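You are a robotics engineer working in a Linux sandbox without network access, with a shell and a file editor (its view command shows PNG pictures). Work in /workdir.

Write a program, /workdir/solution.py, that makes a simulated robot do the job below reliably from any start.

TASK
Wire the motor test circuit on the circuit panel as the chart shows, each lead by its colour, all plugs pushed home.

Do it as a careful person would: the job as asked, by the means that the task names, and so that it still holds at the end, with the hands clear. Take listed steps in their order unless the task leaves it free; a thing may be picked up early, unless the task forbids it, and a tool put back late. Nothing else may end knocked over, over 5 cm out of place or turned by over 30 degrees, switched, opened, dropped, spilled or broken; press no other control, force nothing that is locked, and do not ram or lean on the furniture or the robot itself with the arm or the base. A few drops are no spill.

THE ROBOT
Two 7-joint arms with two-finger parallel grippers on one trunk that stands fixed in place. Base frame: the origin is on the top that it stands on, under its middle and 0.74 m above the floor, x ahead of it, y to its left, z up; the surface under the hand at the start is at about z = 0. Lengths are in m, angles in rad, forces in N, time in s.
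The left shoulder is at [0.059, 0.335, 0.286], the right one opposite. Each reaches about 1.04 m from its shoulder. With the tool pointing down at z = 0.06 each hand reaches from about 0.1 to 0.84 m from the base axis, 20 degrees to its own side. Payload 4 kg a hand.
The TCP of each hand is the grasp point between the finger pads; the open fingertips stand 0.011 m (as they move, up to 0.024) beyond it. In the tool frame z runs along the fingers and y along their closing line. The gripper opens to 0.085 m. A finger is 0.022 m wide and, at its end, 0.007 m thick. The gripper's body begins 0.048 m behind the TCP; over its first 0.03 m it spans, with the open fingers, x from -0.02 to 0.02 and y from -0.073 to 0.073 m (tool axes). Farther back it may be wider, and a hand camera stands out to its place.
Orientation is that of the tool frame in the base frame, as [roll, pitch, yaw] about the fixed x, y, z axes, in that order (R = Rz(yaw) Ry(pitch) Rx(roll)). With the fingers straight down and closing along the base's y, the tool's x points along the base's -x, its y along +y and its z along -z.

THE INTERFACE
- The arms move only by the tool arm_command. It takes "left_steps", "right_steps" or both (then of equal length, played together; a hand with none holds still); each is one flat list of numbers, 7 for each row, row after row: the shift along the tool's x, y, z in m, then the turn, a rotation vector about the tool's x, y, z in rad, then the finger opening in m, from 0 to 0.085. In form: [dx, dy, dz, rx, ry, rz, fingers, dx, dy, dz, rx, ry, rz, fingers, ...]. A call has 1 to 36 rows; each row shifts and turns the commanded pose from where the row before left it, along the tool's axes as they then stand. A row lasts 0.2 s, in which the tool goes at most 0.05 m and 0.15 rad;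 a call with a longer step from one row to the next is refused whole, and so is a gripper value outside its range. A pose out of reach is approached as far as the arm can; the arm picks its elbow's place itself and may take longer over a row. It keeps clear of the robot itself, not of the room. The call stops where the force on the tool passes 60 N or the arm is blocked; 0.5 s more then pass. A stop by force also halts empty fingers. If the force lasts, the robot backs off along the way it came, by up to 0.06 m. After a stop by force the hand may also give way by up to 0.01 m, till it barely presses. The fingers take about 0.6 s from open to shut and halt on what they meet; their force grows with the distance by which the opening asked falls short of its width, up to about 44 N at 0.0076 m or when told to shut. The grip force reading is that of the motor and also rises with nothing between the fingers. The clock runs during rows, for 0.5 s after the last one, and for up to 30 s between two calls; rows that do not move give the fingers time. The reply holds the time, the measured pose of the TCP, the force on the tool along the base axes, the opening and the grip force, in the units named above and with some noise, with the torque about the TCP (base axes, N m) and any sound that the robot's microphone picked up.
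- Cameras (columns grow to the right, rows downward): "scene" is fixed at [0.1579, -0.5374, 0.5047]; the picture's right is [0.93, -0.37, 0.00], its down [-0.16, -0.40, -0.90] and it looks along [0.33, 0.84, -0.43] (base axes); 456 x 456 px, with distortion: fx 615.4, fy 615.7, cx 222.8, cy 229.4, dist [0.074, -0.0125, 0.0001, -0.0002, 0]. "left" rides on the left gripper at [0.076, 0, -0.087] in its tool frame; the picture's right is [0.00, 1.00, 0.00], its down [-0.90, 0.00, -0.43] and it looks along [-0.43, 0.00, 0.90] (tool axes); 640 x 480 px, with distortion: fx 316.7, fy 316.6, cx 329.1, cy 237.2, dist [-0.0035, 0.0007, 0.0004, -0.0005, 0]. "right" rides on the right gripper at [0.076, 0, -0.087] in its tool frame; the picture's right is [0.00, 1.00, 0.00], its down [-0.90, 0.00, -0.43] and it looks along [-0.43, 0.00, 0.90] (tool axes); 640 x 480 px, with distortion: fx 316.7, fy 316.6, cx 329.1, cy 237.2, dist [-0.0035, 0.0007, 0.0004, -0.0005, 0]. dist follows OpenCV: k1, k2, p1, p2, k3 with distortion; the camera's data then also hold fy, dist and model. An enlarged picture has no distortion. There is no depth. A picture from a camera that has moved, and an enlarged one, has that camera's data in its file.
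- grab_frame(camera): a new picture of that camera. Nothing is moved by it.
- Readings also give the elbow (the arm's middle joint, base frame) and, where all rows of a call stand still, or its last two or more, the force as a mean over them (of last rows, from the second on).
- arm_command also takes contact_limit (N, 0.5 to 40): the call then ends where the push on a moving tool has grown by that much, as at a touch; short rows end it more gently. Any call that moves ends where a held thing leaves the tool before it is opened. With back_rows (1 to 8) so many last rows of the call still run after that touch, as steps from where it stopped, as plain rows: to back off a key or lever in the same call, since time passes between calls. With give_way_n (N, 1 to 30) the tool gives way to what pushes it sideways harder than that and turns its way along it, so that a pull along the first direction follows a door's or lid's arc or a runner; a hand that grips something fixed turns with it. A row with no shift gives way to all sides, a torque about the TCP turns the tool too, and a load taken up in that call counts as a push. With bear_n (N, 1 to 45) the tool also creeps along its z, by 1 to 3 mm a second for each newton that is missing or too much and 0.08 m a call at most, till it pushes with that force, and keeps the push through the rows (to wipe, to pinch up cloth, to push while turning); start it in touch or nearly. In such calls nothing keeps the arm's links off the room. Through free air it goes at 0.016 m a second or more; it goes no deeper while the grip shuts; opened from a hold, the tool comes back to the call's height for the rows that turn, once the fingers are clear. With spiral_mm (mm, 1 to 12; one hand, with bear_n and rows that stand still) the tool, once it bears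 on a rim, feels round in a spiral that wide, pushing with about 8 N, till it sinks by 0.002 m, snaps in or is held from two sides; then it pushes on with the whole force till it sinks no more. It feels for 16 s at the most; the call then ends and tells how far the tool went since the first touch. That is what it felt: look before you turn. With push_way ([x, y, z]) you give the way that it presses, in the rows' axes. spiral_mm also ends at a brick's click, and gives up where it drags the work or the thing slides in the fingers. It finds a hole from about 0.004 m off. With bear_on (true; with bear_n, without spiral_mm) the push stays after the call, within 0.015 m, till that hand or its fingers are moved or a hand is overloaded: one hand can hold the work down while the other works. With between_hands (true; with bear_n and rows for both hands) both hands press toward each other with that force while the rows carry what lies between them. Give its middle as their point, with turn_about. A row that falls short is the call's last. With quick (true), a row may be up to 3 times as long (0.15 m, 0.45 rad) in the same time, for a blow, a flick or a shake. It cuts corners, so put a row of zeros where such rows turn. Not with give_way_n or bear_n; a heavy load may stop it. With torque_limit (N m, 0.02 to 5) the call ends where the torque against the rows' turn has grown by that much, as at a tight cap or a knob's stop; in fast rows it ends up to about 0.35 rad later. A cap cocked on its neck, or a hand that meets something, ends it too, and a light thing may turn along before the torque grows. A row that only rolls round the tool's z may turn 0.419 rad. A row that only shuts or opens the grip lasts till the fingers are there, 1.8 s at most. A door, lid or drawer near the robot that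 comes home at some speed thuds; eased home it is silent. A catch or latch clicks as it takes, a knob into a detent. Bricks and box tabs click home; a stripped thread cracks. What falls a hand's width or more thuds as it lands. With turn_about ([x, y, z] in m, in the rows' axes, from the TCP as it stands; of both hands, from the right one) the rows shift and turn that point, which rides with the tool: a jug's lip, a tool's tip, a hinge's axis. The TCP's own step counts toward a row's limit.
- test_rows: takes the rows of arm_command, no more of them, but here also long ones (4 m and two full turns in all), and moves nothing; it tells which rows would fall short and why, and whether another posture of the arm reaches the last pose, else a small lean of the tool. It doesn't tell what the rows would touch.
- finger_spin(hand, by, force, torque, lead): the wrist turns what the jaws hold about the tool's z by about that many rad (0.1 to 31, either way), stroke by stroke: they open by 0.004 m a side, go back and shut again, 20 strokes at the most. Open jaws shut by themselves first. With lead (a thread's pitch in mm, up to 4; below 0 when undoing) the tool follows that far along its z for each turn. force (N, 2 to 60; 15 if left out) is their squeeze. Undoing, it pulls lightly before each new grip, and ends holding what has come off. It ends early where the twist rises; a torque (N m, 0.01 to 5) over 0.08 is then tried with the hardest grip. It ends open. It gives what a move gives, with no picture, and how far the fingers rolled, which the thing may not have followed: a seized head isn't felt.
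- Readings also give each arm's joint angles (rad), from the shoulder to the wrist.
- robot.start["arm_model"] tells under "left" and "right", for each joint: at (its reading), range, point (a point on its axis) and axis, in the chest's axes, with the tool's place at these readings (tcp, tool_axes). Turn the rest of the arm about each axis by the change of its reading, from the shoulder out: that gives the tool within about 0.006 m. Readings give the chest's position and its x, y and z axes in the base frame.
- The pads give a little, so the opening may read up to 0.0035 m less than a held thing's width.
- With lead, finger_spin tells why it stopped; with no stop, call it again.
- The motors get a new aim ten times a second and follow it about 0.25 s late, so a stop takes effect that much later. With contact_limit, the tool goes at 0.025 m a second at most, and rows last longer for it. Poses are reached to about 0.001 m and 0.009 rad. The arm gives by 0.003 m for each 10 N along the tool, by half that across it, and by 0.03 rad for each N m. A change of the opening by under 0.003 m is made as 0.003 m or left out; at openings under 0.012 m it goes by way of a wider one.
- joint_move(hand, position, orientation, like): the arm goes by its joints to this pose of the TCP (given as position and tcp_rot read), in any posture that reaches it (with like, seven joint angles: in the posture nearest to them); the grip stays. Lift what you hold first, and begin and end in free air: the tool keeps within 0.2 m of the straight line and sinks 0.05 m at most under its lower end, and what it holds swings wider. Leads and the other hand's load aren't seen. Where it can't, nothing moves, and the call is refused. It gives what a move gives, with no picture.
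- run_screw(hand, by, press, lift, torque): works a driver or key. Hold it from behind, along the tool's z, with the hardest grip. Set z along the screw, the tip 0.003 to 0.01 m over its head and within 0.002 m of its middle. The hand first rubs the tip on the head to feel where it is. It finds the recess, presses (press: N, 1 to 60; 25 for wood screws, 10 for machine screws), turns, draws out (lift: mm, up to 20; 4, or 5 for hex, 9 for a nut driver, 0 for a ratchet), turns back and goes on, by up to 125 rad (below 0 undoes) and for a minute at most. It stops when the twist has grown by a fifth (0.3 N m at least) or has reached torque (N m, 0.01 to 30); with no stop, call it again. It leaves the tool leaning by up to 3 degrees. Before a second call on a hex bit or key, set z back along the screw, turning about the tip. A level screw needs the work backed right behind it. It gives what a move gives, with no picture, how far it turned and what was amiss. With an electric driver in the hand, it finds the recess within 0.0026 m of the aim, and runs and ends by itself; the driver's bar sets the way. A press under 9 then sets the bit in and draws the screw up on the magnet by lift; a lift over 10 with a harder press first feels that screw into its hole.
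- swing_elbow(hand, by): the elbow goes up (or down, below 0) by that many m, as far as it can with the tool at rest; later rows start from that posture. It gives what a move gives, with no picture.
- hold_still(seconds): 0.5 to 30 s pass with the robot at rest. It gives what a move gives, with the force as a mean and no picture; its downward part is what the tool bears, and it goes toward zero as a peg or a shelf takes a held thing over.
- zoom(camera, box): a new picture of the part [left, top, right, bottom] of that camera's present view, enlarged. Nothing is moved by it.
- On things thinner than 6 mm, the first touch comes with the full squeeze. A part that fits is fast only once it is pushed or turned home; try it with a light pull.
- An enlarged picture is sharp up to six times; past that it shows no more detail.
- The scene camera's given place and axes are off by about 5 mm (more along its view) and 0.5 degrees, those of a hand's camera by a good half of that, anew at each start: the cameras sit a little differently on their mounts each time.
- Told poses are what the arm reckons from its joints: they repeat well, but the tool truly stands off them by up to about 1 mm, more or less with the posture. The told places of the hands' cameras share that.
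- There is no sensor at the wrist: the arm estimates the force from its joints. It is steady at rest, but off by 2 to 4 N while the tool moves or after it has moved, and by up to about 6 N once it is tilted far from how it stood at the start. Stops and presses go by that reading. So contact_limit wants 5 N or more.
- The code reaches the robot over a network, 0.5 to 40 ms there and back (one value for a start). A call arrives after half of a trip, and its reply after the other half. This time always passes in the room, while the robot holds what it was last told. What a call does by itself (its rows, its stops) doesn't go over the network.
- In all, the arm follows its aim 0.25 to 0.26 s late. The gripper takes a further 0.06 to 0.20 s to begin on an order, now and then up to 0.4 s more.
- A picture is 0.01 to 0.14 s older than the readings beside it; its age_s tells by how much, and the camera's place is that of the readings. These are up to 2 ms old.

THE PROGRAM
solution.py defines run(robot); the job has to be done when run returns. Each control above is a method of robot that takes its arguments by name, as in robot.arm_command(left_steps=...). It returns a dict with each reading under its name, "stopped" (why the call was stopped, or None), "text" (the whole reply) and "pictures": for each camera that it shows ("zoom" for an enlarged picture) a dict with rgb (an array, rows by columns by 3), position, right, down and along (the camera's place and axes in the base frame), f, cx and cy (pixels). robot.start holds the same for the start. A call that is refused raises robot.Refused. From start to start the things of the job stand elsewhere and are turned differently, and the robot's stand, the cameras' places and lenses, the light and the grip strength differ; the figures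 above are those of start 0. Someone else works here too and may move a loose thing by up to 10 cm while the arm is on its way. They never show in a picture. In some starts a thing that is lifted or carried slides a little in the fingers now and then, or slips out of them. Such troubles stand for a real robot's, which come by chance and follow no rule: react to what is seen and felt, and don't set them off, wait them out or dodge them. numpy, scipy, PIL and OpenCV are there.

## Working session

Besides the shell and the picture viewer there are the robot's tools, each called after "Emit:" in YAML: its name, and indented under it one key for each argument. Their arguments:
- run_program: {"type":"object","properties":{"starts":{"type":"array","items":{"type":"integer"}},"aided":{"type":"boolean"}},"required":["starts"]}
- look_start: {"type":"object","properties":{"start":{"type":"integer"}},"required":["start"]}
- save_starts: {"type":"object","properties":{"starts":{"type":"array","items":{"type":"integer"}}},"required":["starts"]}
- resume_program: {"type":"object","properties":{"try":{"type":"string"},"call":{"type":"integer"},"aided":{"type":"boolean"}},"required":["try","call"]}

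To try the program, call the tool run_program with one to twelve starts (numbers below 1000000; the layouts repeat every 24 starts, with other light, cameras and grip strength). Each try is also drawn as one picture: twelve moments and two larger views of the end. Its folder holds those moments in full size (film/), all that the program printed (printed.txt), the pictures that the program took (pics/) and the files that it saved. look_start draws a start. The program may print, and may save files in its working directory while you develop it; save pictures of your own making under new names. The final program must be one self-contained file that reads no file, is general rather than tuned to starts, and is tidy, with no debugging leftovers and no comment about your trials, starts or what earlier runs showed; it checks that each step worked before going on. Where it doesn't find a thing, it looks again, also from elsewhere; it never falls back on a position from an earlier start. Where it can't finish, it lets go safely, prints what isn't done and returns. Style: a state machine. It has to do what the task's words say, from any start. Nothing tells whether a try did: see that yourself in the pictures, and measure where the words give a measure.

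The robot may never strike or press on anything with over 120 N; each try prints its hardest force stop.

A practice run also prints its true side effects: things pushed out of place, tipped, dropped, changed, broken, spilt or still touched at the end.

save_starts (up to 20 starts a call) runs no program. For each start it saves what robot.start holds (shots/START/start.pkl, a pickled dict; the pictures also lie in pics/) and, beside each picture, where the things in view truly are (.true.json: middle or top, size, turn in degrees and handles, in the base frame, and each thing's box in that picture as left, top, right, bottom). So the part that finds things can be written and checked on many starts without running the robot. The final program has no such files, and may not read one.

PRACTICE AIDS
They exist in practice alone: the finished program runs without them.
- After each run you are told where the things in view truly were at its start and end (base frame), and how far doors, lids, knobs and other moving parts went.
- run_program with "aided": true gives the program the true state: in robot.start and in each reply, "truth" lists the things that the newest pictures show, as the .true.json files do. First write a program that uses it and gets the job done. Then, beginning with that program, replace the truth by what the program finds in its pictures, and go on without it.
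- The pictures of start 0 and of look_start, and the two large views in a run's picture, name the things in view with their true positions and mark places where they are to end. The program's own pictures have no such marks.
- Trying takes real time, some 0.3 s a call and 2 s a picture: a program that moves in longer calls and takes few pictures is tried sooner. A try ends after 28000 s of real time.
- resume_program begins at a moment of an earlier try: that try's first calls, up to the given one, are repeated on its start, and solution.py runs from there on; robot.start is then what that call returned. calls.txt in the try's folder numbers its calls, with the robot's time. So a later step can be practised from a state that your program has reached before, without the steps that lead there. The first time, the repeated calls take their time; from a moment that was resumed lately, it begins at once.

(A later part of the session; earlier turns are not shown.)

```bash
cd /workdir && cat src/d_plugs.py
```

```text
# ---------------------------------------------------------------- finding plugs

@dataclass
class Plug:
    """The middle of a sleeve's front face, the way its pin points, and how well it matched."""
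    front: np.ndarray
    axis: np.ndarray
    match: float = 1.0

    def at(self, behind):
        return self.front - np.multiply.outer(behind, self.axis)

    @property
    def middle(self):
        return self.at(0.011)

    @property
    def ends(self):
        return self.at(np.array([-PIN, PLUG_BODY]))

    def moved(self, pose):
        return Plug(place(pose, self.front), pose[:3, :3] @ self.axis, self.match)


# A plug's outline as (distance behind the front face, radius), and its front rim as cosines.
PROFILE = MM * np.array([(2, 5.5), (5, 5.5), (8, 5.5), (12, 5.5), (16, 5.5), (20, 5.5), (24, 5.0),
                         (26, 4.6), (29.5, 3.1), (32, 2.9), (35, 2.6), (39, 1.7)])
RIM = np.array([-0.75, -0.65, -0.55, 0.55, 0.65, 0.75])
ON_SLEEVE = np.r_[np.tile(PROFILE[:, 0] < 0.025, 2), np.ones(len(RIM))]


def outline(eye, fronts, axes, reach):
    """For many plugs, points by reach inside and outside their outline, and which of them count."""
    sight = unit(fronts - 0.011 * axes - eye)
    along = (axes * sight).sum(-1, keepdims=True)
    side, onward = unit(np.cross(axes, sight) + 1e-9), unit(axes - along * sight + 1e-9)
    bulge = np.cross(axes, side) * np.where(along < 0, -1, 1)
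    fronts, axes, side, onward, bulge = (each[:, None] for each in (fronts, axes, side, onward, bulge))
    behind, radius = np.tile(PROFILE, (2, 1)).T
    outward = side * np.repeat([1, -1], len(PROFILE))[:, None]
    flank = fronts - behind[:, None] * axes + radius[:, None] * outward
    rim = fronts + SLEEVE / 2 * (RIM[:, None] * side + np.sqrt(1 - RIM ** 2)[:, None] * bulge)
    flank_step = outward * np.minimum(reach, radius)[:, None]
    edge = np.concatenate([flank, rim], 1)
    step = np.concatenate([flank_step, np.broadcast_to(reach * onward, rim.shape)], 1)
    covered = np.sqrt((SLEEVE / 2) ** 2 - radius ** 2 + 1e-12) * np.abs(along)
    clear = (behind < 0.027) | ((behind - 0.023) * np.sqrt(1 - along ** 2) > covered)
    return edge - step, edge + step, np.concatenate([clear, np.ones(rim.shape[:2], bool)], 1)


class Matcher:
    """Tells how well plugs near a given one match each view, at a sharpness in metres.

    The first view is trusted; the others may be out of line with it by a slack. Where another
    lead crosses a plug, that tells neither for nor against it.
    """

    def __init__(self, views, colour, near, sharpness, whole=False):
        self.parts = []
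        for view in views:
            size = view.pixel_size(near.middle).item()
            reach = max(sharpness, 1.3 * size)
            inner, _, clear = outline(view.eye, near.front[None], near.axis[None], reach)
            if whole:
                weights = np.full(clear.shape[1], view.shows(near.at(np.array([-0.005, 0.03]))).all())
            else:
                weights = (clear & view.shows(inner))[0]
            if (weights * ON_SLEEVE).sum() > 5:
                skew = np.cross(view.eye - near.middle, views[0].eye - near.middle)
                tint = view.tint(colour, 0.55 * reach / size, close=size < 0.3 * MM)
                self.parts.append((view, tint, view.foreign(colour), reach, weights / weights.sum(),
                                   skew / (np.linalg.norm(skew) + 1e-6)))

    def __call__(self, fronts, axes, slack=0.0):
        scores = []
        for view, tint, foreign, reach, weights, skew in self.parts:
            inner, outer, _ = outline(view.eye, fronts + slack * skew, axes, reach)
            inner, outer, covered = view.sample(tint, inner), view.sample(tint, outer), view.sample(foreign, inner)
            score = inner - outer - 0.7 * ON_SLEEVE * (1 - inner)
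            scores.append((score + np.minimum(1.3 * covered, 1) * (0.1 - score)) @ weights)
        return np.array(scores)


def fit_plug(views, colour, plug, stages, bias=None, flat=False):
    """The plug near the given one that matches best; its match is that of the worst view.

    Each stage is a sharpness with a spread of place and of direction. A flat plug keeps its height.
    """
    slack = 0.0
    for sharpness, shift, turn in stages:
        matcher = Matcher(views, colour, plug, sharpness)
        if not matcher.parts:
            return Plug(plug.front, plug.axis, 0.0)
        ways = frame(plug.middle, plug.axis, UP)[:3, :3].T * [[not flat], [1], [1]]

        def unpack(x):
            axes = unit(plug.axis + x[:, 3:5] @ ways[:2])
            return plug.middle + x[:, :3] @ ways + 0.011 * axes, axes, x[:, 5:]

        def score(x):
            fronts, axes, slacks = unpack(x)
            total = matcher(fronts, axes, slacks).mean(0) - 0.02 * (slacks[:, 0] / 0.0025) ** 4
            return total + (bias(fronts, axes) if bias else 0)

        best = climb(score, [0] * 5 + [slack], [shift] * 3 + [turn] * 2 + [0.7 * MM])
        fronts, axes, slacks = unpack(best[None])
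        plug, slack = Plug(fronts[0], axes[0], matcher(fronts, axes, slacks).min()), best[5]
    return plug


def refit_plug(views, colour, expected, jaw_line, lenient):
    """A held plug that should be as expected but may have slid, or None if the views don't show it.

    A poor match, or, if lenient, one view alone, can only confirm that the plug has stayed.
    """
    def is_sure(plug):
        return plug.match > 0.55 and len(Matcher(views, colour, plug, MM).parts) == len(views)

    def has_stayed(plug, within=0.003):
        return np.linalg.norm(plug.ends - expected.ends, axis=1).max() < within

    def bias(fronts, axes):
        slid = np.linalg.norm(fronts - expected.front, axis=1) / 0.002
        turned = np.linalg.norm(axes - expected.axis, axis=1) / 0.08
        return -0.02 * (np.log1p(slid ** 2) + np.log1p(turned ** 2)) - 10 * (axes @ jaw_line) ** 2

    first = fit_plug(views, colour, expected, STAGES, bias)
    if first.match > 0.45 and has_stayed(first):
        return first
    grip = expected.at(0.012)
    starts = (Plug(grip + 0.012 * axis, axis)
              for axis in (rotate(expected.axis, jaw_line, turn) for turn in (0, -20, 20, -40, 40)))
    fits = [fit_plug(views, colour, start, ((0.003, 0.005, 0.2), *STAGES), bias) for start in starts]
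    if sure := list(filter(is_sure, [first, *fits])):
        return max(sure, key=lambda plug: plug.match)
    if first.match > 0.25 and has_stayed(first):
        return first
    if first.match > 0.12 and has_stayed(first, 0.006) and fit_plug(views[:1], colour, first, STAGES[1:]).match > 0.65:
        return first
    for view in views if lenient else ():
        plug = fit_plug([view], colour, expected, STAGES[1:], bias)
        if plug.match > 0.45 and has_stayed(plug):
            return plug
    return None


def standing_height(view, colour, socket):
    """How far a plug that stands upright in a socket is from home; None if the view shows none."""
    aside = unit(np.cross(view.eye - socket, UP))
    heights, shifts = grid(np.arange(-0.002, PIN, MM / 2), np.arange(-2, 2.1, 0.5) * MM).reshape(-1, 3).T[:2]
    matcher = Matcher([view], colour, Plug(socket + MM * UP, -UP), MM)
    if not matcher.parts:
        return None
    fronts = socket + np.outer(heights, UP) + np.outer(shifts, aside)
    scores = matcher(fronts, np.tile(-UP, (len(fronts), 1)))[0] - 10 * np.abs(heights)
    return heights[scores.argmax()] if scores.max() > 0.3 else None


def cord_across(views, socket):
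    """The level way and the distance from a socket to a cord that lies across it in all these views, or None."""
    ways, distances = np.repeat(LIES[:24], 8, axis=0), np.tile(np.arange(8) * MM, 24)
    beside = np.multiply.outer(MM * np.r_[-13:-8, 9:14], np.cross(ways, UP))
    points = socket + 0.002 * UP + distances[:, None] * ways + beside
    scores = np.min([[view.sample(view.tint(colour), points).reshape(2, 5, -1).mean(1).min(0) for colour in COLOURS]
                     for view in views], axis=0).max(0)
    return (ways[scores.argmax()], distances[scores.argmax()]) if scores.max() > 0.45 else None


def free_side(view, plug):
    """The level way from a plug away from another that lies against it, or None if none does."""
    aside = unit(np.cross(plug.axis, UP))
    tint = np.max([view.tint(colour) for colour in COLOURS], axis=0)
    strips = [plug.at(np.arange(-8, 23, 2) * MM)[:, None] + np.outer(sign * np.arange(8, 19) * MM, aside)
              for sign in (1, -1)]
    covered = [(view.sample(tint, strip).mean(1) > 0.62).mean() for strip in strips]
    return aside * np.sign(covered[1] - covered[0]) if max(covered) > 0.3 else None


def lifts(room, fronts, axes):
    """How far the front and the back of a sleeve, and the tip of the pin, are off the ground."""
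    lift = room.ground_distance(np.stack([fronts, fronts - 0.022 * axes, fronts + (PIN - 0.002) * axes]))
    lift[:2] -= SLEEVE / 2 * np.sqrt(1 - np.minimum(axes[:, 2] ** 2, 1))
    lift[2] -= 0.002
    return lift


def resting(room):
    """A bias toward plugs that lie on the table or the panel, and against those sunk into them."""
    def bias(fronts, axes):
        lift = lifts(room, fronts, axes)
        return (-0.02 * np.tanh(np.abs(lift[:2]) / 0.005)).sum(0) + 20 * np.minimum(lift + MM, 0).sum(0)
    return bias


def settled(plug, view, colour, room):
    """A plug that all but lies flat, set flat; any other, kept out of the ground."""
    lift = lifts(room, plug.front[None], plug.axis[None])[:, 0]
    sight = unit(view.eye - plug.middle)
    for ground in (0, FACE):
        height = ground + SLEEVE / 2 - plug.middle[2]
        if np.abs(lift[:2]).max() < 0.003 and abs(plug.axis[2]) < 0.14 and abs(height) < 0.003:
            axis = across(plug.axis, UP)
            flat = Plug(plug.middle + height * sight / sight[2] + 0.011 * axis, axis)
            flat = fit_plug([view], colour, flat, STAGES[1:], flat=True)
            return Plug(flat.front, flat.axis, plug.match)
    return Plug(plug.front - min(lift.min(), 0) * sight, plug.axis, plug.match)


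def blobs(view, colour):
    """The pixels of patches of a colour that are too thick for a cord."""
    points = grid(np.arange(0.02, 0.76, 0.0015), np.arange(-0.6, 0.82, 0.0015)) + SLEEVE / 2 * UP
    size = view.pixel_size(view.at_height(view.middle, 0)).item()
    flat = view.sample(view.tint(colour, min(0.6 * MM / size, 3)), points)
    flat = cv2.GaussianBlur(cv2.erode(flat, cv2.getStructuringElement(cv2.MORPH_ELLIPSE, (5, 5))), (0, 0), 1.5)
    peaks = (flat > 0.25) & (flat >= cv2.dilate(flat, np.ones((7, 7))))
    pixels = view.project(points[peaks][np.argsort(-flat[peaks])])
    return pixels[view.shows(view.at_height(pixels, FACE + 0.006))][:24]


def in_stereo(views, plug):
    sights = [view.eye - plug.middle for view in views if view.shows(plug.at(np.array([0, 0.022]))).all()]
    return any(angle_between(a, b) > 12 for a, b in itertools.combinations(sights, 2))


LIES = np.array([heading(a, down) for down in (0, -25, 25, 55) for a in range(0, 360, 15)])
HEIGHTS = SLEEVE / 2 + np.arange(0, 0.076, 0.005)
STAGES = ((0.002, 0.003, 0.15), (0.0007, 0.001, 0.05))


def plug_at(pixel, view, views, colour, room):
    """The plug that explains a blob: one that the views agree on, else one flat on the table."""
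    bias = resting(room)
    for used, heights, lies, flat in ((views, HEIGHTS, LIES, False), ([view], HEIGHTS[:1], LIES[:24], True)):
        best = 0.0, None
        axes = np.repeat(lies, 9, axis=0)
        offsets = np.resize([(along, aside) for along in (5, 11, 17) for aside in (-4, 0, 4)], (len(axes), 2))
        offsets = MM * (offsets[:, :1] * axes + offsets[:, 1:] * unit(np.cross(axes, UP)))
        for middle in view.at_height(pixel, heights[:, None]):
            near = Plug(middle + 0.011 * heading(0), heading(0))
            others = [each for each in used if each is not view and each.shows(middle[None])[0]]
            if room.ground_distance(middle[None])[0] < 0.002 or not view.shows(middle[None])[0]:
                continue
            if not flat and all(each.sample(each.tint(colour), middle[None, None]) < 0.4 for each in others):
                continue
            matcher = Matcher(used, colour, near, 0.0025, whole=True)
            if matcher.parts:
                scores = matcher(middle + offsets, axes).mean(0) + bias(middle + offsets, axes)
                if scores.max() > best[0]:
                    best = scores.max(), Plug(middle + offsets[scores.argmax()], axes[scores.argmax()])
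        if best[1]:
            plug = fit_plug(used, colour, best[1], STAGES, bias, flat)
            on_chart = plug.middle[2] > 0.015 and room.chart_distance(plug.middle[None])[0] < 0.012
            matches = plug.match > (0.26 if plug.middle[2] < 0.012 else 0.36)
            if matches and (flat or in_stereo(views, plug)) and not on_chart:
                plug.match -= 0.2 * flat
                return settled(plug, view, colour, room)
    return None


def find_plugs(views, colour, room, known=(), near=None):
    """The loose plugs of a colour, the best match first; known ones are left out.

    With near, a plug, only those are looked for that the first view shows close to it.
    """
    found = []
    for view in views[:1] if near else views:
        for pixel in blobs(view, colour):
            if near and np.linalg.norm(view.at_height(pixel, near.middle[2]) - near.middle) > 0.025:
                continue
            if all(segment_distance(pixel, *view.project(plug.at(np.array([0, 0.03]))))
                   > 0.005 / view.pixel_size(plug.middle) for plug in [*known, *found]):
                found += filter(None, [plug_at(pixel, view, views, colour, room)])
    found.sort(key=lambda plug: -plug.match)
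    return [plug for index, plug in enumerate(found)
            if all(np.linalg.norm(plug.middle - other.middle) > 0.009 for other in [*known, *found[:index]])]


def find_again(views, colour, room, known, seen):
    """A plug that was seen before, measured anew with the first view, a close one; or None."""
    plug = max((fit_plug(views, colour, seen, stages, resting(room))
                for stages in (STAGES, ((0.003, 0.005, 0.3), *STAGES), ((0.003, 0.005, 0.8), *STAGES))),
               key=lambda each: each.match)
    if plug.match > 0.3 and np.linalg.norm(plug.middle - seen.middle) < 0.012:
        return settled(plug, views[0], colour, room)
    return min(find_plugs(views, colour, room, known, seen), default=None,
               key=lambda each: np.linalg.norm(each.ends - seen.ends))
```

```bash
cd /workdir && cat tmp/t53.py; cat tmp/t52.py; cat tmp/lib.py; cat dev.py
```

```text
exec(open('/workdir/tmp/lib.py').read())
D=pickle.load(open('tmp/h1.pkl','rb'))+pickle.load(open('tmp/h2.pkl','rb'))
if not os.path.exists('tmp/h_views.pkl'):
    pickle.dump([(dict(rgb=(v:=load_view(r,b)).rgb.astype(np.uint8),f=v.focus,cx=v.middle[0],cy=v.middle[1]),v.pose,v.screens,load_view(r,a).tool[:3,1]) for r,a,b,*_ in D],open('tmp/h_views.pkl','wb'))
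VS=[(View(p,t,np.eye(4),s),j) for p,t,s,j in pickle.load(open('tmp/h_views.pkl','rb'))]
TURNS=np.arange(-24,24.1,1)
def pin_score(view,plug,jaw,k1=5,k2=1.0,k3=3,prior=0.06):
    axes=Rotation.from_rotvec(np.radians(TURNS)[:,None]*jaw).apply(plug.axis)
    sides=unit(np.cross(axes,plug.front-view.eye))
    along,aside=np.arange(3,14.1,0.5)*MM,np.arange(-14,15)*0.25*MM
    pts=plug.front+along[None,:,None,None]*axes[:,None,None]+aside[None,None,:,None]*sides[:,None,None]
    smooth=cv2.GaussianBlur(view.rgb,(0,0),0.2*MM/view.pixel_size(plug.front).item())
    strips=view.sample(smooth,pts.reshape(-1,len(aside),3)).reshape(pts.shape)
    ga,gs=(np.linalg.norm(np.gradient(strips,axis=a),axis=-1) for a in (1,2))
    edge=np.tanh(np.maximum(gs-ga,0)/k1).mean(1); rough=np.tanh(ga/k3/k1).mean(1)
    sc=np.array([np.sqrt(edge[:,c-8]*edge[:,c+8])-k2*rough[:,c-6:c+7].mean(1)-0.004*(c-14)**2 for c in range(9,20)]).max(0)
    return sc-prior*np.log1p((TURNS/8)**2),axes
tilt=lambda ax: np.degrees(np.arccos(min(-ax[2],1)))
for kw in eval(sys.argv[1]):
  res=[]
  for i,((r,a,b,c,ex,p,t),(v,jaw)) in enumerate(zip(D,VS)):
    p=Plug(**p)
    if not v.shows(p.at(np.array([-0.004,-0.014]))).all(): continue
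    E,axes=pin_score(v,p,jaw,**kw); k=E.argmax()
    res.append((i,tilt(p.axis)-t['tilt'],tilt(axes[k])-t['tilt'],t['tilt'],E[k],TURNS[k]))
    if len(sys.argv)>2 and (abs(res[-1][1])>4 or abs(res[-1][2])>2.5): print(r,b,c,np.array(res[-1]).round(2))
  res=np.array(res)
  print(kw,len(res),np.percentile(abs(res[:,1]),[50,75,90,97,100]).round(1),np.percentile(abs(res[:,2]),[50,75,90,97,100]).round(1),np.percentile(res[:,4],[3,10,50,90]).round(2))
exec(open('/workdir/tmp/lib.py').read())
D=pickle.load(open('tmp/h1.pkl','rb'))+pickle.load(open('tmp/h2.pkl','rb'))
res=pickle.load(open('tmp/h_res.pkl','rb')); ims=[]
for i,((r,a,b,c,ex,p,t),e) in enumerate(zip(D,res)):
    if abs(e[1])>4 or i%22==1 or r=='027:35' and i<3:
        p=Plug(**p); v=load_view(r,b); side=unit(np.cross(p.axis,p.front-v.eye))
        g=grid(np.arange(-8,22,0.16)*MM,np.arange(-10,10,0.16)*MM); pts=p.front+g[...,:1]*p.axis+g[...,1:2]*side
        im=np.ascontiguousarray(v.sample(v.rgb,pts)[...,::-1].astype(np.uint8)); cv2.putText(im,'%d: %.0f %.0f'%(i,e[0],e[1]),(2,12),0,0.45,(255,0,255),1); ims.append(im)
while len(ims)%6: ims.append(ims[0]*0)
cv2.imwrite('tmp/a.png',np.vstack([np.hstack(ims[i:i+6]) for i in range(0,len(ims),6)]))
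import pickle,sys,json,time,glob,os,re
exec('\n\n'.join(open(f).read() for f in sorted(glob.glob('/workdir/src/*.py'))))
np.set_printoptions(precision=3,suppress=True,linewidth=200)
_d=open('/workdir/dev.py').read(); exec(_d[_d.index('def _unflat'):_d.index('def _state')])
def rundir(r): return glob.glob(f'/workdir/runs/{r.split(":")[0]}_start{r.split(":")[1]}')[0]
def numbers(r,kind='view'): return sorted(int(re.findall(r'(\d+)\.pkl',f)[0]) for f in glob.glob(rundir(r)+f'/{kind}_*.pkl'))
def load_view(r,n):
    d=rundir(r); v=pickle.load(open(f'{d}/view_{n}.pkl','rb'))
    if 'jpg' in v: v['rgb']=cv2.imdecode(v['jpg'],1)
    else:
        pics=sorted(glob.glob(d+'/pics/*_zoom.png'),key=lambda f:int(os.path.basename(f).split('_')[0]))
        v['rgb']=cv2.imread(pics[numbers(r).index(n)])[...,::-1]
    V=View(v,v['tool'],v['mount'],v['screens']); V.truth=v['truth']; V.hand=v['hand']; V.n=n; return V
def load_state(r,n): return _unflat(pickle.load(open(f'{rundir(r)}/state_{n}.pkl','rb')))
def load_job(r,n):
    s=load_state(r,n)
    class R:
        class Refused(Exception): pass
        start=dict(s['reading'],arm_model=s['model'])
    job=Job(R); job.__dict__.update(s['job']); job.rig.room=job.planner.room=job.room; job.rig.mount=s['mount']; job.rig.opening=s['opening']; return job
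def draw(V,plugs=(),mask=False):
    im=np.ascontiguousarray(V.rgb[...,::-1].astype(np.uint8))
    for p in plugs:
        if p is None: continue
        a,b,c=outline(V.eye,p.front[None],p.axis[None],1e-4); ok=(c&V.shows(a))[0]
        for q,o in zip(V.project(a[0]),ok): cv2.circle(im,tuple(int(x) for x in q),3,(255,0,255) if o else (255,255,255),-1 if o else 1)
        cv2.circle(im,tuple(int(x) for x in V.project(p.at(-PIN))),4,(0,255,255),1)
    cv2.putText(im,f'{V.n}{V.hand[0]}',(4,28),0,1,(255,0,255),2); return im
def sheet(ims,cols=4,scale=0.6,name='a'):
    ims=[cv2.resize(i,(int(640*scale),int(480*scale)),interpolation=cv2.INTER_AREA) for i in ims]
    while len(ims)%cols: ims.append(np.zeros_like(ims[0]))
    cv2.imwrite(f'/workdir/tmp/{name}.png',np.vstack([np.hstack(ims[i:i+cols]) for i in range(0,len(ims),cols)]))
def labels_of(r):
    S=numbers(r,'state'); a=[n for n in S if load_state(r,n)['state']=='calibrate'][-1]; b=min(n for n in S if n>a)
    pose=load_state(r,b)['job']['room'].panel; sights=[]
    for n in numbers(r):
        if a<n<=b:
            v=load_view(r,n); p=search_panel(v,pose)
            if p is not None: sights.append((v.hand,v,panel_collars(v,p)))
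    m,p,e=calibrate(sights,pose); return photograph_labels([v for _,v,_ in sights],p)


# ---- development only
import time as _time, pickle as _pickle
np.set_printoptions(precision=3, suppress=True, linewidth=200)
_truth = {}
def _true_plug(job, colour, plug):
    T = [t for t in _truth.get('t') or [] if t['name'] == colour + ' plug']
    if not T: return ''
    t = min(T, key=lambda t: np.linalg.norm(plug.at(0.0095) - t['centre']))
    return 'err %s tilt %.0f/%s' % (((plug.at(0.0095) - t['centre']) * 1000).round(1), np.degrees(np.arcsin(abs(plug.axis[2]))), t.get('tilt'))
class _Spy:
    def __init__(s, robot): s.r = robot; s.n = 0; s.start = robot.start; s.Refused = robot.Refused
    def __getattr__(s, k):
        f = getattr(s.r, k)
        def g(**kw):
            s.n += 1; r = f(**kw)
            if r.get('truth') is not None: _truth['t'] = r['truth']
            if r.get('stopped') or 'heard' in r.get('text', ''):
                t = r['text']
                if 'blocked' in (r.get('stopped') or ''): _log('  joints', r['left_joint angles'], r['right_joint angles'], r['left_elbow'], r['right_elbow'])
                _log('  #%d %s: %s %s' % (s.n, k, (r.get('stopped') or '')[:60], [l[:70] for l in t.split('\n') if 'heard' in l or 'since' in l]))
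            return r
        return g
_lines = []
def _log(*a):
    _lines.append(' '.join(str(x) for x in a)); open('log.txt', 'a').write(_lines[-1] + '\n')
_print = print
def print(*a):
    _log('>>', *a)
    if not str(a[0]).startswith('chart') and ' plug is in ' not in str(a[0]): _print(str(a[0])[:110])
def _wrap(name):
    f = getattr(Job, name)
    def g(self, *a):
        rig = self.rig; t0 = _time.process_time()
        _log('%s #%d t=%.0f' % (name.upper(), rig.robot.n, rig.reading['t']))
        _pickle.dump(_state(self, name), open('state_%d.pkl' % rig.robot.n, 'wb'))
        try: return f(self, *a)
        finally:
            if name == 'approach' and self.errand:
                e = self.errand; _log('  ', e.plug.front, 'az %.0f el %.0f m %.2f' % (azimuth(e.plug.axis), np.degrees(np.arcsin(e.plug.axis[2])), e.plug.match), _true_plug(self, e.colour, e.plug))
            if name == 'pick': _log('   w %.1f' % (rig.width(self.errand.pinch.hand) * 1000))
            if name == 'watch' and self.errand and self.errand.pinch:
                e = self.errand; _log('  ', e.colour, e.socket, e.plug.front, 'az %.0f el %.0f m %.2f' % (azimuth(e.plug.axis), np.degrees(np.arcsin(e.plug.axis[2])), e.plug.match), tuple(e.pinch.__dict__.values()), e.direct, {c[0]: len(p) for c, p in self.loose.items()})
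            if _time.process_time() - t0 > 6: _log('   cpu %.0f' % (_time.process_time() - t0))
    g.__name__ = name; setattr(Job, name, g)
def _flat(x):
    if isinstance(x, (Plug, Pinch, Errand, Room)): return ('@', type(x).__name__, {k: _flat(v) for k, v in x.__dict__.items()})
    if isinstance(x, dict): return {k: _flat(v) for k, v in x.items()}
    if isinstance(x, list): return [_flat(v) for v in x]
    if isinstance(x, tuple): return tuple(_flat(v) for v in x)
    return x
def _unflat(x):
    if isinstance(x, tuple) and len(x) == 3 and isinstance(x[0], str) and x[0] == '@': return globals()[x[1]](**{k: _unflat(v) for k, v in x[2].items()})
    if isinstance(x, dict): return {k: _unflat(v) for k, v in x.items()}
    if isinstance(x, list): return [_unflat(v) for v in x]
    if isinstance(x, tuple): return tuple(_unflat(v) for v in x)
    return x
def _state(job, name):
    rig = job.rig
    return _flat(dict(job={k: v for k, v in job.__dict__.items() if k not in ('rig', 'planner', 'views', 'survey')}, mount=rig.mount, opening=rig.opening, state=name, n=rig.robot.n, model=rig.robot.start['arm_model'], reading={k: v for k, v in rig.reading.items() if k not in ('pictures', 'truth')}))
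for _n in 'survey calibrate read watch approach pick shove hand_over insert let_stand lay_down recover inspect press unplug'.split(): _wrap(_n)
def _after(cls, name, say):
    f = getattr(cls, name) if cls else globals()[name]
    def g(*a, **k):
        r = f(*a, **k); say(r, *a); return r
    setattr(cls, name, g) if cls else globals().__setitem__(name, g)
_mh = Job.measure_held
def _measure(self, first, *a):
    b = self.held; p = _mh(self, first, *a); h = self.held
    if not p: _log('   held not seen'); return p
    _log('   held', (h.front * 1000).round(1)[::2], 'ang %.0f' % np.degrees(np.arctan2(h.axis[0], h.axis[2])), 'moved', ((h.front - b.front) * 1000).round(1)[::2], '%.0f' % angle_between(h.axis, b.axis), 'm %.2f' % p.match, 'w %.1f' % (self.rig.width(self.holder) * 1000), _true_plug(self, self.errand.colour, p)); return p
Job.measure_held = _measure
_after(None, 'calibrate', lambda r, *a: _log('   cal rms %.3f' % (r[2] * 1000), [int(np.isfinite(p).sum() // 2) for _, _, p in a[0]]))
_after(None, 'standing_height', lambda r, v, c, *a: _log('   stands', c, r if r is None else round(r * 1000, 1)))
_after(Job, 'relocate_panel', lambda r, s, *a: _log('   panel' + '?' * (not r), (s.room.panel[:2, 3] * 1000).round(1), '%.1f' % azimuth(s.room.panel[:3, 0])))
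_after(Job, 'feel_in', lambda r, s, c: _log('   feel', r, 'cam %.0f' % c))
_after(Job, 'cord_in_way', lambda r, *a: r and _log('   cord', r))
_after(Job, 'push_aside', lambda r, *a: _log('   stroke'))
_after(None, 'find_again', lambda r, v, *a: (len(v) == 2 or not r) and _log('   again', len(v), r and round(r.match, 2)))
_fi = Job.feel_in
def _feel(self, camera):
    play = Rig.play
    def play2(rig, hand, poses, **k):
        r = play(rig, hand, poses, **k)
        if k.get('contact_limit') == 7:
            d = rotate(place(rig.pose(hand), self.held.front) - self.room.socket(self.errand.socket), UP, -camera) * 1000
            _log('   probe %.1f %.1f %.1f' % tuple(d))
        return r
    Rig.play = play2
    try: return _fi(self, camera)
    finally: Rig.play = play
Job.feel_in = _feel
_ph = Job.push_home
def _ph2(s):
    n = s.rig.robot.n; r = _ph(s)
    _log('   home', bool(r), 'n%d' % (s.rig.robot.n - n - 1), ((place(s.rig.pose(s.holder), s.held.front) - s.room.socket(s.errand.socket)) * 1000).round(1), 'F', s.rig.force(s.holder)); return r
Job.push_home = _ph2
_after(Rig, 'take_view', lambda r, s, h, *a: r or _log('   no view', h))
_unroll = Rig.unroll
def _unroll2(self, hand):
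    a = self.stance(hand).joints; n = self.robot.n; _unroll(self, hand)
    if self.robot.n > n: _log('   unroll', hand, a.round(1), self.stance(hand).joints.round(1))
Rig.unroll = _unroll2
_after(Rig, 'make_room', lambda r, s, h, *a: _log('   make room', h))
_after(Planner, 'meeting', lambda r, s, g, *a: r and g.pose[2, 3] > 0 and s.rig.opening[g.hand] == 0 and _log('   meet', r.path[-1][:3, 3], tuple(r.takeover.__dict__.values())))
_play = Rig.play
_ins = Planner.insertion
def _ins2(self, stance, held, socket, seated, other, leash, tried=None):
    r = _ins(self, stance, held, socket, seated, other, leash, tried or ())
    if r and leash and tried is not None: _log('   wind %.0f' % winding([stance.pose, *r[0]], leash[0]))
    return r
Planner.insertion = _ins2
_after(Rig, 'attempt', lambda r, s, h, *a: r or _log('   GAVE UP', h))
_sp = Rig.sure_part
def _sp2(self, hand, poses):
    r = _sp(self, hand, poses)
    if r < len(poses): _log('   part %s%d/%d' % (hand[0], r, len(poses)))
    return r
Rig.sure_part = _sp2
def _play2(self, hand, poses, **k):
    a = self.stance(hand); o = self.stance(OTHER[hand]); r = _play(self, hand, poses, **k)
    if len(poses) > 4: _pickle.dump((self.robot.n, hand, a.joints, a.pose, np.array(poses), self.stance(hand).joints, r, o.joints), open('moves.pkl', 'ab'))
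    return r
Rig.play = _play2
_look = Rig.look
def _look2(self, hand, *a):
    v = _look(self, hand, *a)
    _pickle.dump(dict(hand=hand, tool=v.tool, mount=self.mount[hand], screens=v.screens, f=v.focus, cx=v.middle[0], cy=v.middle[1], truth=_truth.get('t')), open('view_%d.pkl' % self.robot.n, 'wb')); return v
Rig.look = _look2
Job.MOST_TROUBLES = 12
_RESUME = None
def run(robot):
    spy = _Spy(robot)
    if _RESUME:
        s = min((_unflat(_pickle.loads(__import__('base64').b64decode(x))) for x in _RESUME), key=lambda s: abs(s['reading']['t'] - robot.start['t']))
        spy.start = {**s['reading'], **robot.start, 'arm_model': s['model']}; spy.n = s['n']
    job = Job(spy)
    if _RESUME:
        job.__dict__.update(s['job']); job.rig.room = job.planner.room = job.room; job.rig.mount = s['mount']; job.rig.opening = s['opening']
        job.retaken = getattr(job, 'retaken', [])
        job.survey = lambda: job.watch if s['state'] == 'watch' else getattr(job, s['state'])
    try: job.run()
    finally: _print('t=%.0f calls=%d' % (job.rig.reading['t'], job.rig.robot.n))
```

```bash
cd /workdir && cat src/c_vision.py | sed -n 1,300p
```

```text
# ---------------------------------------------------------------- pictures

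# Hue, half the range of hue, and saturation of each lead.
COLOURS = {"red": (2, 19, 0.62), "yellow": (46, 19, 0.68), "green": (122, 32, 0.5), "blue": (222, 17, 0.6)}


class Camera:
    """A camera at one place, and the boxes that hide things from it."""

    def __init__(self, pose, screens, focus=317.0, middle=(329, 237), size=(640, 480)):
        self.pose, self.screens = pose, screens
        self.focus, self.middle, self.size = focus, np.array(middle), np.array(size)

    @property
    def eye(self):
        return self.pose[:3, 3]

    def project(self, points):
        seen = (points - self.eye) @ self.pose[:3, :3]
        return self.middle + self.focus * seen[..., :2] / np.maximum(seen[..., 2:], MM)

    def at_height(self, pixels, height):
        flat = (pixels - self.middle) / self.focus
        ray = np.concatenate([flat, np.ones_like(flat[..., :1])], -1) @ self.pose[:3, :3].T
        return self.eye + ray * (height - self.eye[2]) / np.minimum(ray[..., 2:], -0.01)

    def pixel_size(self, point):
        return np.maximum((point - self.eye) @ self.pose[:3, 2], 0.02) / self.focus

    def shows(self, points):
        """Which of the points are in the picture and not hidden."""
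        pixels = self.project(points)
        seen = ((pixels > 1) & (pixels < self.size - 2)).all(-1)
        for pose, boxes in self.screens:
            eye = place(inverse(pose), self.eye)
            rays = place(inverse(pose), points) - eye + 1e-9
            for low, high in boxes - eye:
                if (low > 0).any() or (high < 0).any():
                    a, b = low / rays, high / rays
                    enter, leave = np.minimum(a, b).max(-1), np.maximum(a, b).min(-1)
                    seen &= (enter > leave) | (enter > 1) | (leave < 0)
        return seen


class View(Camera):
    """A picture from the camera that sits at mount on a tool."""

    def __init__(self, picture, tool, mount, screens):
        self.rgb, self.tool = picture["rgb"].astype(np.float32), tool
        super().__init__(tool @ mount, screens, picture["f"], (picture["cx"], picture["cy"]),
                         self.rgb.shape[1::-1])
        self.whiteness = self.rgb.min(-1)
        self.tints = {}

    def sample(self, image, points):
        """The image's values at rows and columns of points; zero outside the picture."""
        return cv2.remap(image, self.project(points).astype(np.float32), None, cv2.INTER_LINEAR)

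    def in_sight(self, depth=0.2):
        """For each pixel, whether it sees as far as this depth, or down to the table."""
        pixels = np.stack(np.meshgrid(*(np.arange(2, n, 5.0) for n in self.size)), -1)
        flat = (pixels - self.middle) / self.focus
        rays = np.concatenate([flat, np.ones_like(flat[..., :1])], -1) @ self.pose[:3, :3].T
        points = self.eye + rays * np.minimum(depth, self.eye[2] / np.maximum(-rays[..., 2:], 0.01))
        return cv2.resize(self.shows(points).astype(np.float32), tuple(self.size))

    def tint(self, colour, blur=1.0, close=False):
        """For each pixel, from 0 to 1, how much it has of a lead's colour.

        In a close view the gloss on a plug shows, so that a paler colour counts in full.
        """
        blur = round(max(blur, 0.4), 1)
        if (colour, close) not in self.tints:
            hue, width, full = COLOURS[colour]
            smooth = cv2.GaussianBlur(self.rgb, (0, 0), 1.3 if close else 0.7)
            h, s, v = cv2.split(cv2.cvtColor(smooth, cv2.COLOR_RGB2HSV))
            gate = np.exp(-np.square(np.square(((h - hue + 180) % 360 - 180) / width)))
            full *= 0.58 if close else 1
            self.tints[colour, close] = np.clip((s * v / (v + 5) - 0.12) / (full - 0.12), 0, 1) * gate
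        if (colour, close, blur) not in self.tints:
            self.tints[colour, close, blur] = cv2.GaussianBlur(self.tints[colour, close], (0, 0), blur)
        return self.tints[colour, close, blur]

    def foreign(self, colour):
        """For each pixel, how much it has of the colours of the other leads."""
        if colour not in self.tints:
            self.tints[colour] = np.max([self.tint(other) for other in COLOURS if other != colour], axis=0)
        return self.tints[colour]


def grid(xs, ys):
    x, y = np.meshgrid(xs, ys)
    return np.stack([x, y, np.zeros_like(x)], -1)


def peak(image, allowed=True):
    """The place of the highest allowed value inside an image's border, to a part of a pixel."""
    inside = np.where(allowed, image[1:-1, 1:-1], -np.inf)
    row, column = np.add(np.unravel_index(inside.argmax(), inside.shape), 1)
    parts = [np.clip((c - a) / (4 * b - 2 * a - 2 * c + 1e-6), -1, 1)
             for a, b, c in (image[row, column - 1:column + 2], image[row - 1:row + 2, column])]
    return np.array([column + parts[0], row + parts[1], 0])


# ---------------------------------------------------------------- walls, panel and chart

def find_wall(views, facings, offsets, span, least):
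    """The straight foot of a wall as (normal, offset), or None.

    It lies across one of the azimuths facings, within offsets, and the least length of it has
    to be seen within span.
    """
    distances = np.arange(*offsets, 0.003)
    points = grid(distances, np.arange(*span, 0.006))
    bare = [cv2.erode(view.in_sight(1.0), np.ones((9, 9))) - 2 * sum(view.tint(colour, 2) for colour in COLOURS)
            for view in views]
    best = 0.035, None
    for facing in facings:
        line = place(on_table(0, 0, np.radians(facing)), points)
        shade = np.log(np.vstack([view.sample(view.rgb, line) for view in views]) + 5)
        seen = np.vstack([view.sample(mask, line) for view, mask in zip(views, bare)]) > 0.6
        step, seen = shade[:, 4:] - shade[:, :-4], seen[:, 4:] & seen[:, :-4]
        usable = seen.sum(0) * 0.006 > least
        if usable.any():
            step = np.nanmedian(np.where(seen[..., None], step, np.nan)[:, usable], axis=0)
            strength = np.abs(step.mean(1)) + 4 * step.std(1)
            if strength.max() > best[0]:
                best = strength.max(), (heading(facing), distances[1:-3][usable][strength.argmax()])
    return best[1]


class Pattern:
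    """The light and dark places of a flat face that is fixed to a thing on the table."""

    STEP = 0.003

    def __init__(self, face, low, high, marks):
        self.face = face
        self.points = grid(*(np.arange(a, b, self.STEP) for a, b in zip(low, high)))
        fine = grid(*(np.arange(3 * n) * MM + a - MM for a, n in zip(low, self.points.shape[1::-1])))
        shade = np.full(fine.shape[:2], 0.62, np.float32)
        for x, y, half_x, half_y, value in marks:
            shade[(np.abs(fine[..., 0] - x) < half_x) & (np.abs(fine[..., 1] - y) < half_y)] = value
        shade = cv2.resize(shade, self.points.shape[1::-1], interpolation=cv2.INTER_AREA)
        self.detail = self.detail_of(shade, np.ones_like(shade))

    @staticmethod
    def detail_of(shade, seen):
        sharp, soft = (cv2.GaussianBlur(shade * seen, (0, 0), blur)
                       / (cv2.GaussianBlur(seen, (0, 0), blur) + 1e-6) for blur in (0.9, 6))
        return (sharp / (soft + 1e-6) - 1) * seen

    def search(self, view, poses, reach):
        """The best match and its pose, sliding within the face by up to reach from each pose."""
        low, high = self.points[0, 0, :2] - reach, self.points[-1, -1, :2] + reach
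        points = grid(*(np.arange(a, b + MM, self.STEP) for a, b in zip(low, high)))
        blur = 0.4 * self.STEP / view.pixel_size(poses[len(poses) // 2][:3, 3])
        image = np.dstack([cv2.GaussianBlur(view.whiteness, (0, 0), max(blur, 0.5)), view.in_sight()])
        best = -1, None
        for pose in poses:
            shade, seen = cv2.split(view.sample(image, place(pose @ self.face, points)))
            detail = self.detail_of(shade, (seen > 0.99).astype(np.float32))
            detail += 0.01 * np.resize(np.float32([1, -1, 0]), detail.shape)
            match = cv2.matchTemplate(detail, self.detail, cv2.TM_CCOEFF_NORMED)
            row, column = np.unravel_index(match.argmax(), match.shape)
            if match.max() > best[0]:
                slide = self.face[:3, :3] @ (points[row, column] - self.points[0, 0])
                best = match.max(), pose @ motion(slide * (1, 1, 0))
        return best


def drawing_marks(middle, scale):
    """The sockets and the names under them, as they stand on the panel and on the chart."""
    marks = [(x, y, 0.0066, 0.0066, 0.6 if "SWITCH" in name else 0.3) for name, (x, y, _) in SOCKETS.items()]
    marks += [(x, (0.012, -0.080)[index // 3], 0.0045 * len(part), 0.005, 0.65)
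              for index, (part, (x, *_)) in enumerate(zip(PARTS, PART_PLACES))]
    return [(middle[0] + scale * x, middle[1] + scale * y, scale * a, scale * b, value)
            for x, y, a, b, value in marks]


PANEL_PATTERN = Pattern(PANEL_FACE, -PANEL_HALF - 0.008, PANEL_HALF + 0.008, [
    (0, 0, *PANEL_HALF, 0.4), (0, 0, *PANEL_HALF - 0.003, 1), *drawing_marks((0, 0), 1),
    *((*part, 0.3) for part in PART_PLACES), (*PART_PLACES[4] - (0, 0, 0.003, 0.003), 1.3)])
CHART_PATTERN = Pattern(CHART_FACE, (-0.21, 0.01), (0.21, 0.255), [
    (0, 0.15, 0.22, 0.15, 1), *drawing_marks(DRAWING_MIDDLE, DRAWING_SCALE),
    *((0.101, y, 0.0064, 0.0224, 0.25) for y in 0.058 + 0.0573 * np.arange(4)),
    *((0.155, y, 0.04, 0.006, 0.65) for y in 0.046 + 0.028 * np.arange(8))])


def find_discs(view, face, middles, radius, reach=0.005):
    """Where the discs that should be near these middles on a face are in the picture; NaN if unsure."""
    step = 0.25 * MM
    count = int((radius + reach) / step) + 9
    patch = grid(*[np.arange(-count, count + 1) * step] * 2)
    out = (np.linalg.norm(patch, axis=-1) - radius) / (0.55 * MM)
    kernel = out * np.exp(-out ** 2 / 2)
    kernel = np.where(kernel > 0, kernel / kernel[kernel > 0].sum(), -kernel / kernel[kernel < 0].sum())
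    ring = np.array([heading(a) for a in range(0, 360, 10)]) * [[[radius - MM]], [[radius + MM]]]
    found = np.full((len(middles), 2), np.nan)
    for index, middle in enumerate(middles):
        if not view.shows(place(face, middle + ring[1])).all():
            continue
        shade = view.sample(view.whiteness, place(face, middle + patch))
        fit = cv2.filter2D(shade, -1, kernel)
        spot = middle + patch[0, 0] + step * peak(fit, np.linalg.norm(patch, axis=-1)[1:-1, 1:-1] < reach)
        inner, outer = view.sample(view.whiteness, place(face, spot + ring))
        if (outer - inner).min() > 0.05 * np.median(outer) and outer.min() > 0.7 * np.median(outer):
            found[index] = view.project(place(face, spot))
    return found


def fit_pose(view, pose, points, pixels, least=3):
    """The pose on the table that brings a thing's points to these pixels; None if they disagree."""
    good = ~np.isnan(pixels[:, 0])
    if good.sum() < least:
        return None
    size = view.pixel_size(pose[:3, 3]) / MM

    def misses(change):
        seen = view.project(place(pose @ on_table(*change), points[good]))
        return np.append(size * (seen - pixels[good]), 30 * change[2])

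    fit = least_squares(misses, np.zeros(3), loss="soft_l1", f_scale=0.5, x_scale=0.01)
    return pose @ on_table(*fit.x) if np.median(np.abs(fit.fun)) < 0.9 else None


SOCKET_POINTS = np.array(list(SOCKETS.values()))
DOT_POINTS = DRAWING_MIDDLE + DRAWING_SCALE * SOCKET_POINTS * (1, 1, 0)


def turned(pose, degrees):
    return [pose @ on_table(0, 0, np.radians(each)) for each in degrees]


def search_panel(view, near=None):
    """The panel's rough pose from anywhere on the table or from near a pose, or None."""
    if near is None:
        _, near = PANEL_PATTERN.search(view, turned(on_table(0.3, 0.05, -np.pi / 2), range(-60, 61, 5)),
                                       (0.4, 0.33))
    match, pose = PANEL_PATTERN.search(view, turned(near, np.arange(-3, 3.1, 1)), 0.021)
    return pose if match > 0.4 else None


def panel_collars(view, pose):
    return find_discs(view, pose, SOCKET_POINTS, COLLAR)


LABEL_POINTS = np.array([(x + shift, y, FACE) for x in PART_PLACES[:3, 0] for y in (0.012, -0.080)
                         for shift in (-0.014, 0, 0.014)])
LABEL_STEP = 0.5 * MM


def label_points(pose, middle, margin=0):
    """A grid over a piece of a name on the panel, wider by a margin of so many steps."""
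    return place(pose, middle + LABEL_STEP * grid(*(np.arange(-n - margin, n + margin + 1) for n in (18, 12))))


def photograph_labels(views, pose):
    """Pieces of the names on the panel, each from the view that shows it best."""
    patches = []
    for middle in LABEL_POINTS:
        points = label_points(pose, middle)
        view = min(views, key=lambda each: each.pixel_size(place(pose, middle)).item() - each.shows(points).mean())
        patches.append(view.sample(view.whiteness, points))
    return patches


def find_labels(view, pose, patches, reach=24):
    """Where those pieces are in the picture, within so many steps of their places; NaN if unsure."""
    found = np.full((len(LABEL_POINTS), 2), np.nan)
    for index, (middle, patch) in enumerate(zip(LABEL_POINTS, patches)):
        if not view.shows(place(pose, middle)[None])[0]:
            continue
        blur = 0.5 * view.pixel_size(place(pose, middle)).item() / LABEL_STEP
        match = cv2.matchTemplate(view.sample(view.whiteness, label_points(pose, middle, reach)),
                                  cv2.GaussianBlur(patch, (0, 0), blur), cv2.TM_CCOEFF_NORMED)
        if match[1:-1, 1:-1].max() > 0.8:
            spot = middle + LABEL_STEP * (peak(match) - (reach, reach, 0))
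            found[index] = view.project(place(pose, spot))
    return found


def locate_panel(view, last, labels):
    """The panel's exact pose from its sockets and their names, or None.

    It is looked for where it was last, then round about there, then anywhere.
    """
    for search in (lambda: last, lambda: PANEL_PATTERN.search(view, turned(last, range(-24, 25, 3)), 0.075)[1],
                   lambda: search_panel(view)):
        if (pose := search()) is None:
            break
        rough = fit_pose(view, pose, LABEL_POINTS, find_labels(view, pose, labels))
        pose = pose if rough is None else rough
        pixels = np.vstack([panel_collars(view, pose), find_labels(view, pose, labels, 4)])
        if (pose := fit_pose(view, pose, np.vstack([SOCKET_POINTS, LABEL_POINTS]), pixels)) is not None:
            return pose
    return None


def search_chart(view):
```

```bash
cd /workdir && sed -n 1,110p src/f_plans.py; grep -n "def " src/a_geometry.py src/e_rig.py
```

```text
# ---------------------------------------------------------------- grips and plans

BITE = 0.007
HOVER = motion((0, 0, -0.07))
APPROACH = motion((0.025, 0, -0.045))
SAFE_HEIGHT = 0.16
LEASH = 0.265
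# Places round a socket's middle at which the pin feels for the hole.
PROBES = [MM * reach * heading(turn)
          for reach, turns in ((0, [0]), (1.3, (0, 180, 240, 120, 60, 300)), (2.4, (180, 0))) for turn in turns]
JAW_BOXES = np.vstack([HAND_BOXES, gripper_boxes(SLEEVE)[:FINGER_BOXES]])
JAW_POINTS = box_points(JAW_BOXES[[0, 1, 2, 3, -4, -3]], 0.004)
BODY_POINTS = box_points(HAND_BOXES[FINGER_BOXES:], 0.012)


def raised(pose):
    return shifted(pose, max(SAFE_HEIGHT - pose[2, 3], 0.01) * UP)


def plug_clearance(poses, plugs):
    """How near the gripper comes to any of the plugs."""
    if not plugs:
        return 1.0
    behind, radius = MM * np.array([(-14, 2), (-7, 2), (3, 5.5), (11, 5.5), (19, 5.5), (27, 4), (33, 3)]).T
    points = np.array([plug.at(behind) for plug in plugs])
    return min((box_distance(place(inverse(pose), points), HAND_BOXES) - radius).min() for pose in poses)


@dataclass(frozen=True)
class Pinch:
    """A way to take a lying plug from above.

    side is 1 with the camera over the pin and -1 with it over the cord. The tool leans toward
    the cord, rolls round the plug and is skewed against it by so many degrees, and its pads
    reach as far as bite behind the sleeve's front face.
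    """
    hand: str
    side: int
    lean: float
    roll: float
    skew: float
    bite: float

    @property
    def cost(self):
        return (0.8 * (self.hand == "right") + 0.35 * (self.side < 0) + abs(self.lean) / 40
                + min(abs(self.roll) / 20, 0.6) + abs(self.skew) / 25 + 30 * max(self.bite - 0.022, 0))

    def pose(self, plug, room):
        """The tool's pose, as deep as the ground allows, or None."""
        over = rotate(across(UP, plug.axis), plug.axis, self.roll)
        axis, lean = rotate(plug.axis, over, self.skew), np.radians(self.lean)
        down, onward = np.sin(lean) * axis - np.cos(lean) * over, np.cos(lean) * axis + np.sin(lean) * over
        tip = plug.at(self.bite) + 0.011 * onward if lean >= 0 else plug.at(self.bite - 0.022) - 0.011 * onward
        for depth in np.arange(5, 1.9, -0.25) * MM:
            pose = frame(tip + (depth / np.cos(lean) - FINGERTIP) * down, down, self.side * onward)
            if room.ground_distance(place(pose, FINGER_POINTS)).min() > (0.8 if self.roll else 1.4) * MM:
                return pose
        return None


def pinches(plug, for_hand_over):
    """The ways to take a plug, the most promising first."""
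    rolls = (0, -8, 8) if abs(plug.axis[2]) < 0.5 else range(-150, 181, 30)
    shapes = ((0, 10, 20, 30, 45), rolls, (0, -10, 10), [BITE]) if for_hand_over else (
        (0, -20, 20, -40, 40, 60), rolls, (0, -20, 20), (0.022, 0.012, 0.034))
    return sorted(itertools.starmap(Pinch, itertools.product(OTHER, (1, -1), *shapes)), key=lambda each: each.cost)


def between_jaws(plug):
    """A plug in tool axes, as the jaws set it when they shut."""
    return Plug(plug.front * (1, 0, 1), unit(plug.axis * (1, 0, 1)))


@dataclass(frozen=True)
class Takeover:
    """A way to take a held plug from behind.

    The taker's camera is twisted round the plug, away from the giver, and its tool leans
    against the plug, by so many degrees.
    """
    twist: float
    lean: float

    @property
    def cost(self):
        return 0.3 * bool(self.twist) + abs(self.twist) / 400 + abs(self.lean - 20) / 50

    def plug_frame(self, held):
        return frame(held.front, held.axis, rotate(across(-UP, held.axis), held.axis, self.twist))

    def pose(self, held):
        """The taker's pose in the giver's tool axes, or None if the hands would meet."""
        grip = self.plug_frame(held) @ motion(turn=(0, -np.radians(self.lean), 0)) @ motion(-FINGERTIP * UP)
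        for stick_out in np.arange(11.5, 16.6, 0.5) * MM:
            pose = shifted(grip, -stick_out * held.axis)
            if box_distance(place(pose, JAW_POINTS), JAW_BOXES).min() > 1.8 * MM:
                gaps = [box_distance(place(each, BODY_POINTS), HAND_BOXES).min() for each in (pose, pose @ APPROACH)]
                return pose if min(gaps) > 0.008 else None
        return None


TAKEOVERS, STRAIGHT_TAKEOVERS = ([Takeover(twist, lean) for twist in (0, -60, 60, -80, 80, -110, 110) for lean in leans]
                                 for leans in ((20, 10), (4,)))


def winding(poses, anchor):
    """By how many degrees a held cord, which leaves opposite the camera, is wound round the hand after these poses."""
    turns = [(azimuth(pose[:3, 3] - anchor) - azimuth(pose[:3, 0]) + 180) % 360 - 180 for pose in poses]
    return abs(np.degrees(np.unwrap(np.radians(turns))[-1]))
src/a_geometry.py:49:def unit(vector):
src/a_geometry.py:53:def heading(degrees, down=0.0):
src/a_geometry.py:59:def azimuth(vector):
src/a_geometry.py:63:def angle_between(a, b):
src/a_geometry.py:67:def rotate(vector, axis, degrees):
src/a_geometry.py:71:def across(vector, axis):
src/a_geometry.py:76:def frame(origin, z, x):
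src/a_geometry.py:85:def motion(shift=(0, 0, 0), turn=(0, 0, 0)):
src/a_geometry.py:92:def on_table(x, y, yaw):
src/a_geometry.py:96:def shifted(pose, offset):
src/a_geometry.py:102:def inverse(pose):
src/a_geometry.py:106:def place(pose, points):
src/a_geometry.py:110:def turn_of(matrix):
src/a_geometry.py:114:def gap(a, b):
src/a_geometry.py:120:def box_distance(points, boxes):
src/a_geometry.py:128:def segment_distance(points, a, b):
src/a_geometry.py:133:def box_points(boxes, spacing):
src/a_geometry.py:143:def tilt_and_yaw(pose):
src/a_geometry.py:151:def sweep(start, end, pace=0.04, long_way=False):
src/a_geometry.py:168:def chain(*poses, pace=0.025):
src/a_geometry.py:172:def climb(score, start, spread, rounds=12, crowd=120):
src/e_rig.py:6:    def __init__(self, robot, room):
src/e_rig.py:16:    def pose(self, hand):
src/e_rig.py:21:    def width(self, hand):
src/e_rig.py:24:    def force(self, hand):
src/e_rig.py:27:    def stance(self, hand):
src/e_rig.py:32:    def command(self, hand, steps, **options):
src/e_rig.py:46:    def play(self, hand, poses, **options):
src/e_rig.py:52:    def paced(self, hand, poses):
src/e_rig.py:62:    def sure_part(self, hand, poses):
src/e_rig.py:72:    def move(self, hand, poses, **options):
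src/e_rig.py:83:    def arrive(self, hand, poses, **options):
src/e_rig.py:97:    def attempt(self, hand, poses):
src/e_rig.py:105:    def line(self, hand, target, pace=0.04, **options):
src/e_rig.py:108:    def trim(self, hand, target):
src/e_rig.py:114:    def go(self, hand, target):
src/e_rig.py:124:    def grip(self, hand, opening):
src/e_rig.py:128:    def unroll(self, hand):
src/e_rig.py:141:    def raise_elbow(self, hand):
src/e_rig.py:154:    def jaws(self, hand):
src/e_rig.py:160:    def screens(self, hand, pose):
src/e_rig.py:165:    def camera(self, hand):
src/e_rig.py:169:    def look(self, hand, points=None, margin=0.0):
src/e_rig.py:181:    def take_view(self, hand, points, sight, distance, top=None):
src/e_rig.py:213:    def way_out(self, hand, point):
src/e_rig.py:230:    def make_room(self, hand, point):
src/e_rig.py:234:    def back_off(self, hand):
src/e_rig.py:248:    def clearance(self, poses, other, floor):
src/e_rig.py:274:    def link_clearance(self, skeletons, other):
src/e_rig.py:284:    def trace(self, stance, poses, other, floor=None):
src/e_rig.py:286:        def too_near(free):
src/e_rig.py:303:    def route(self, stance, target, other, leash=None):
```

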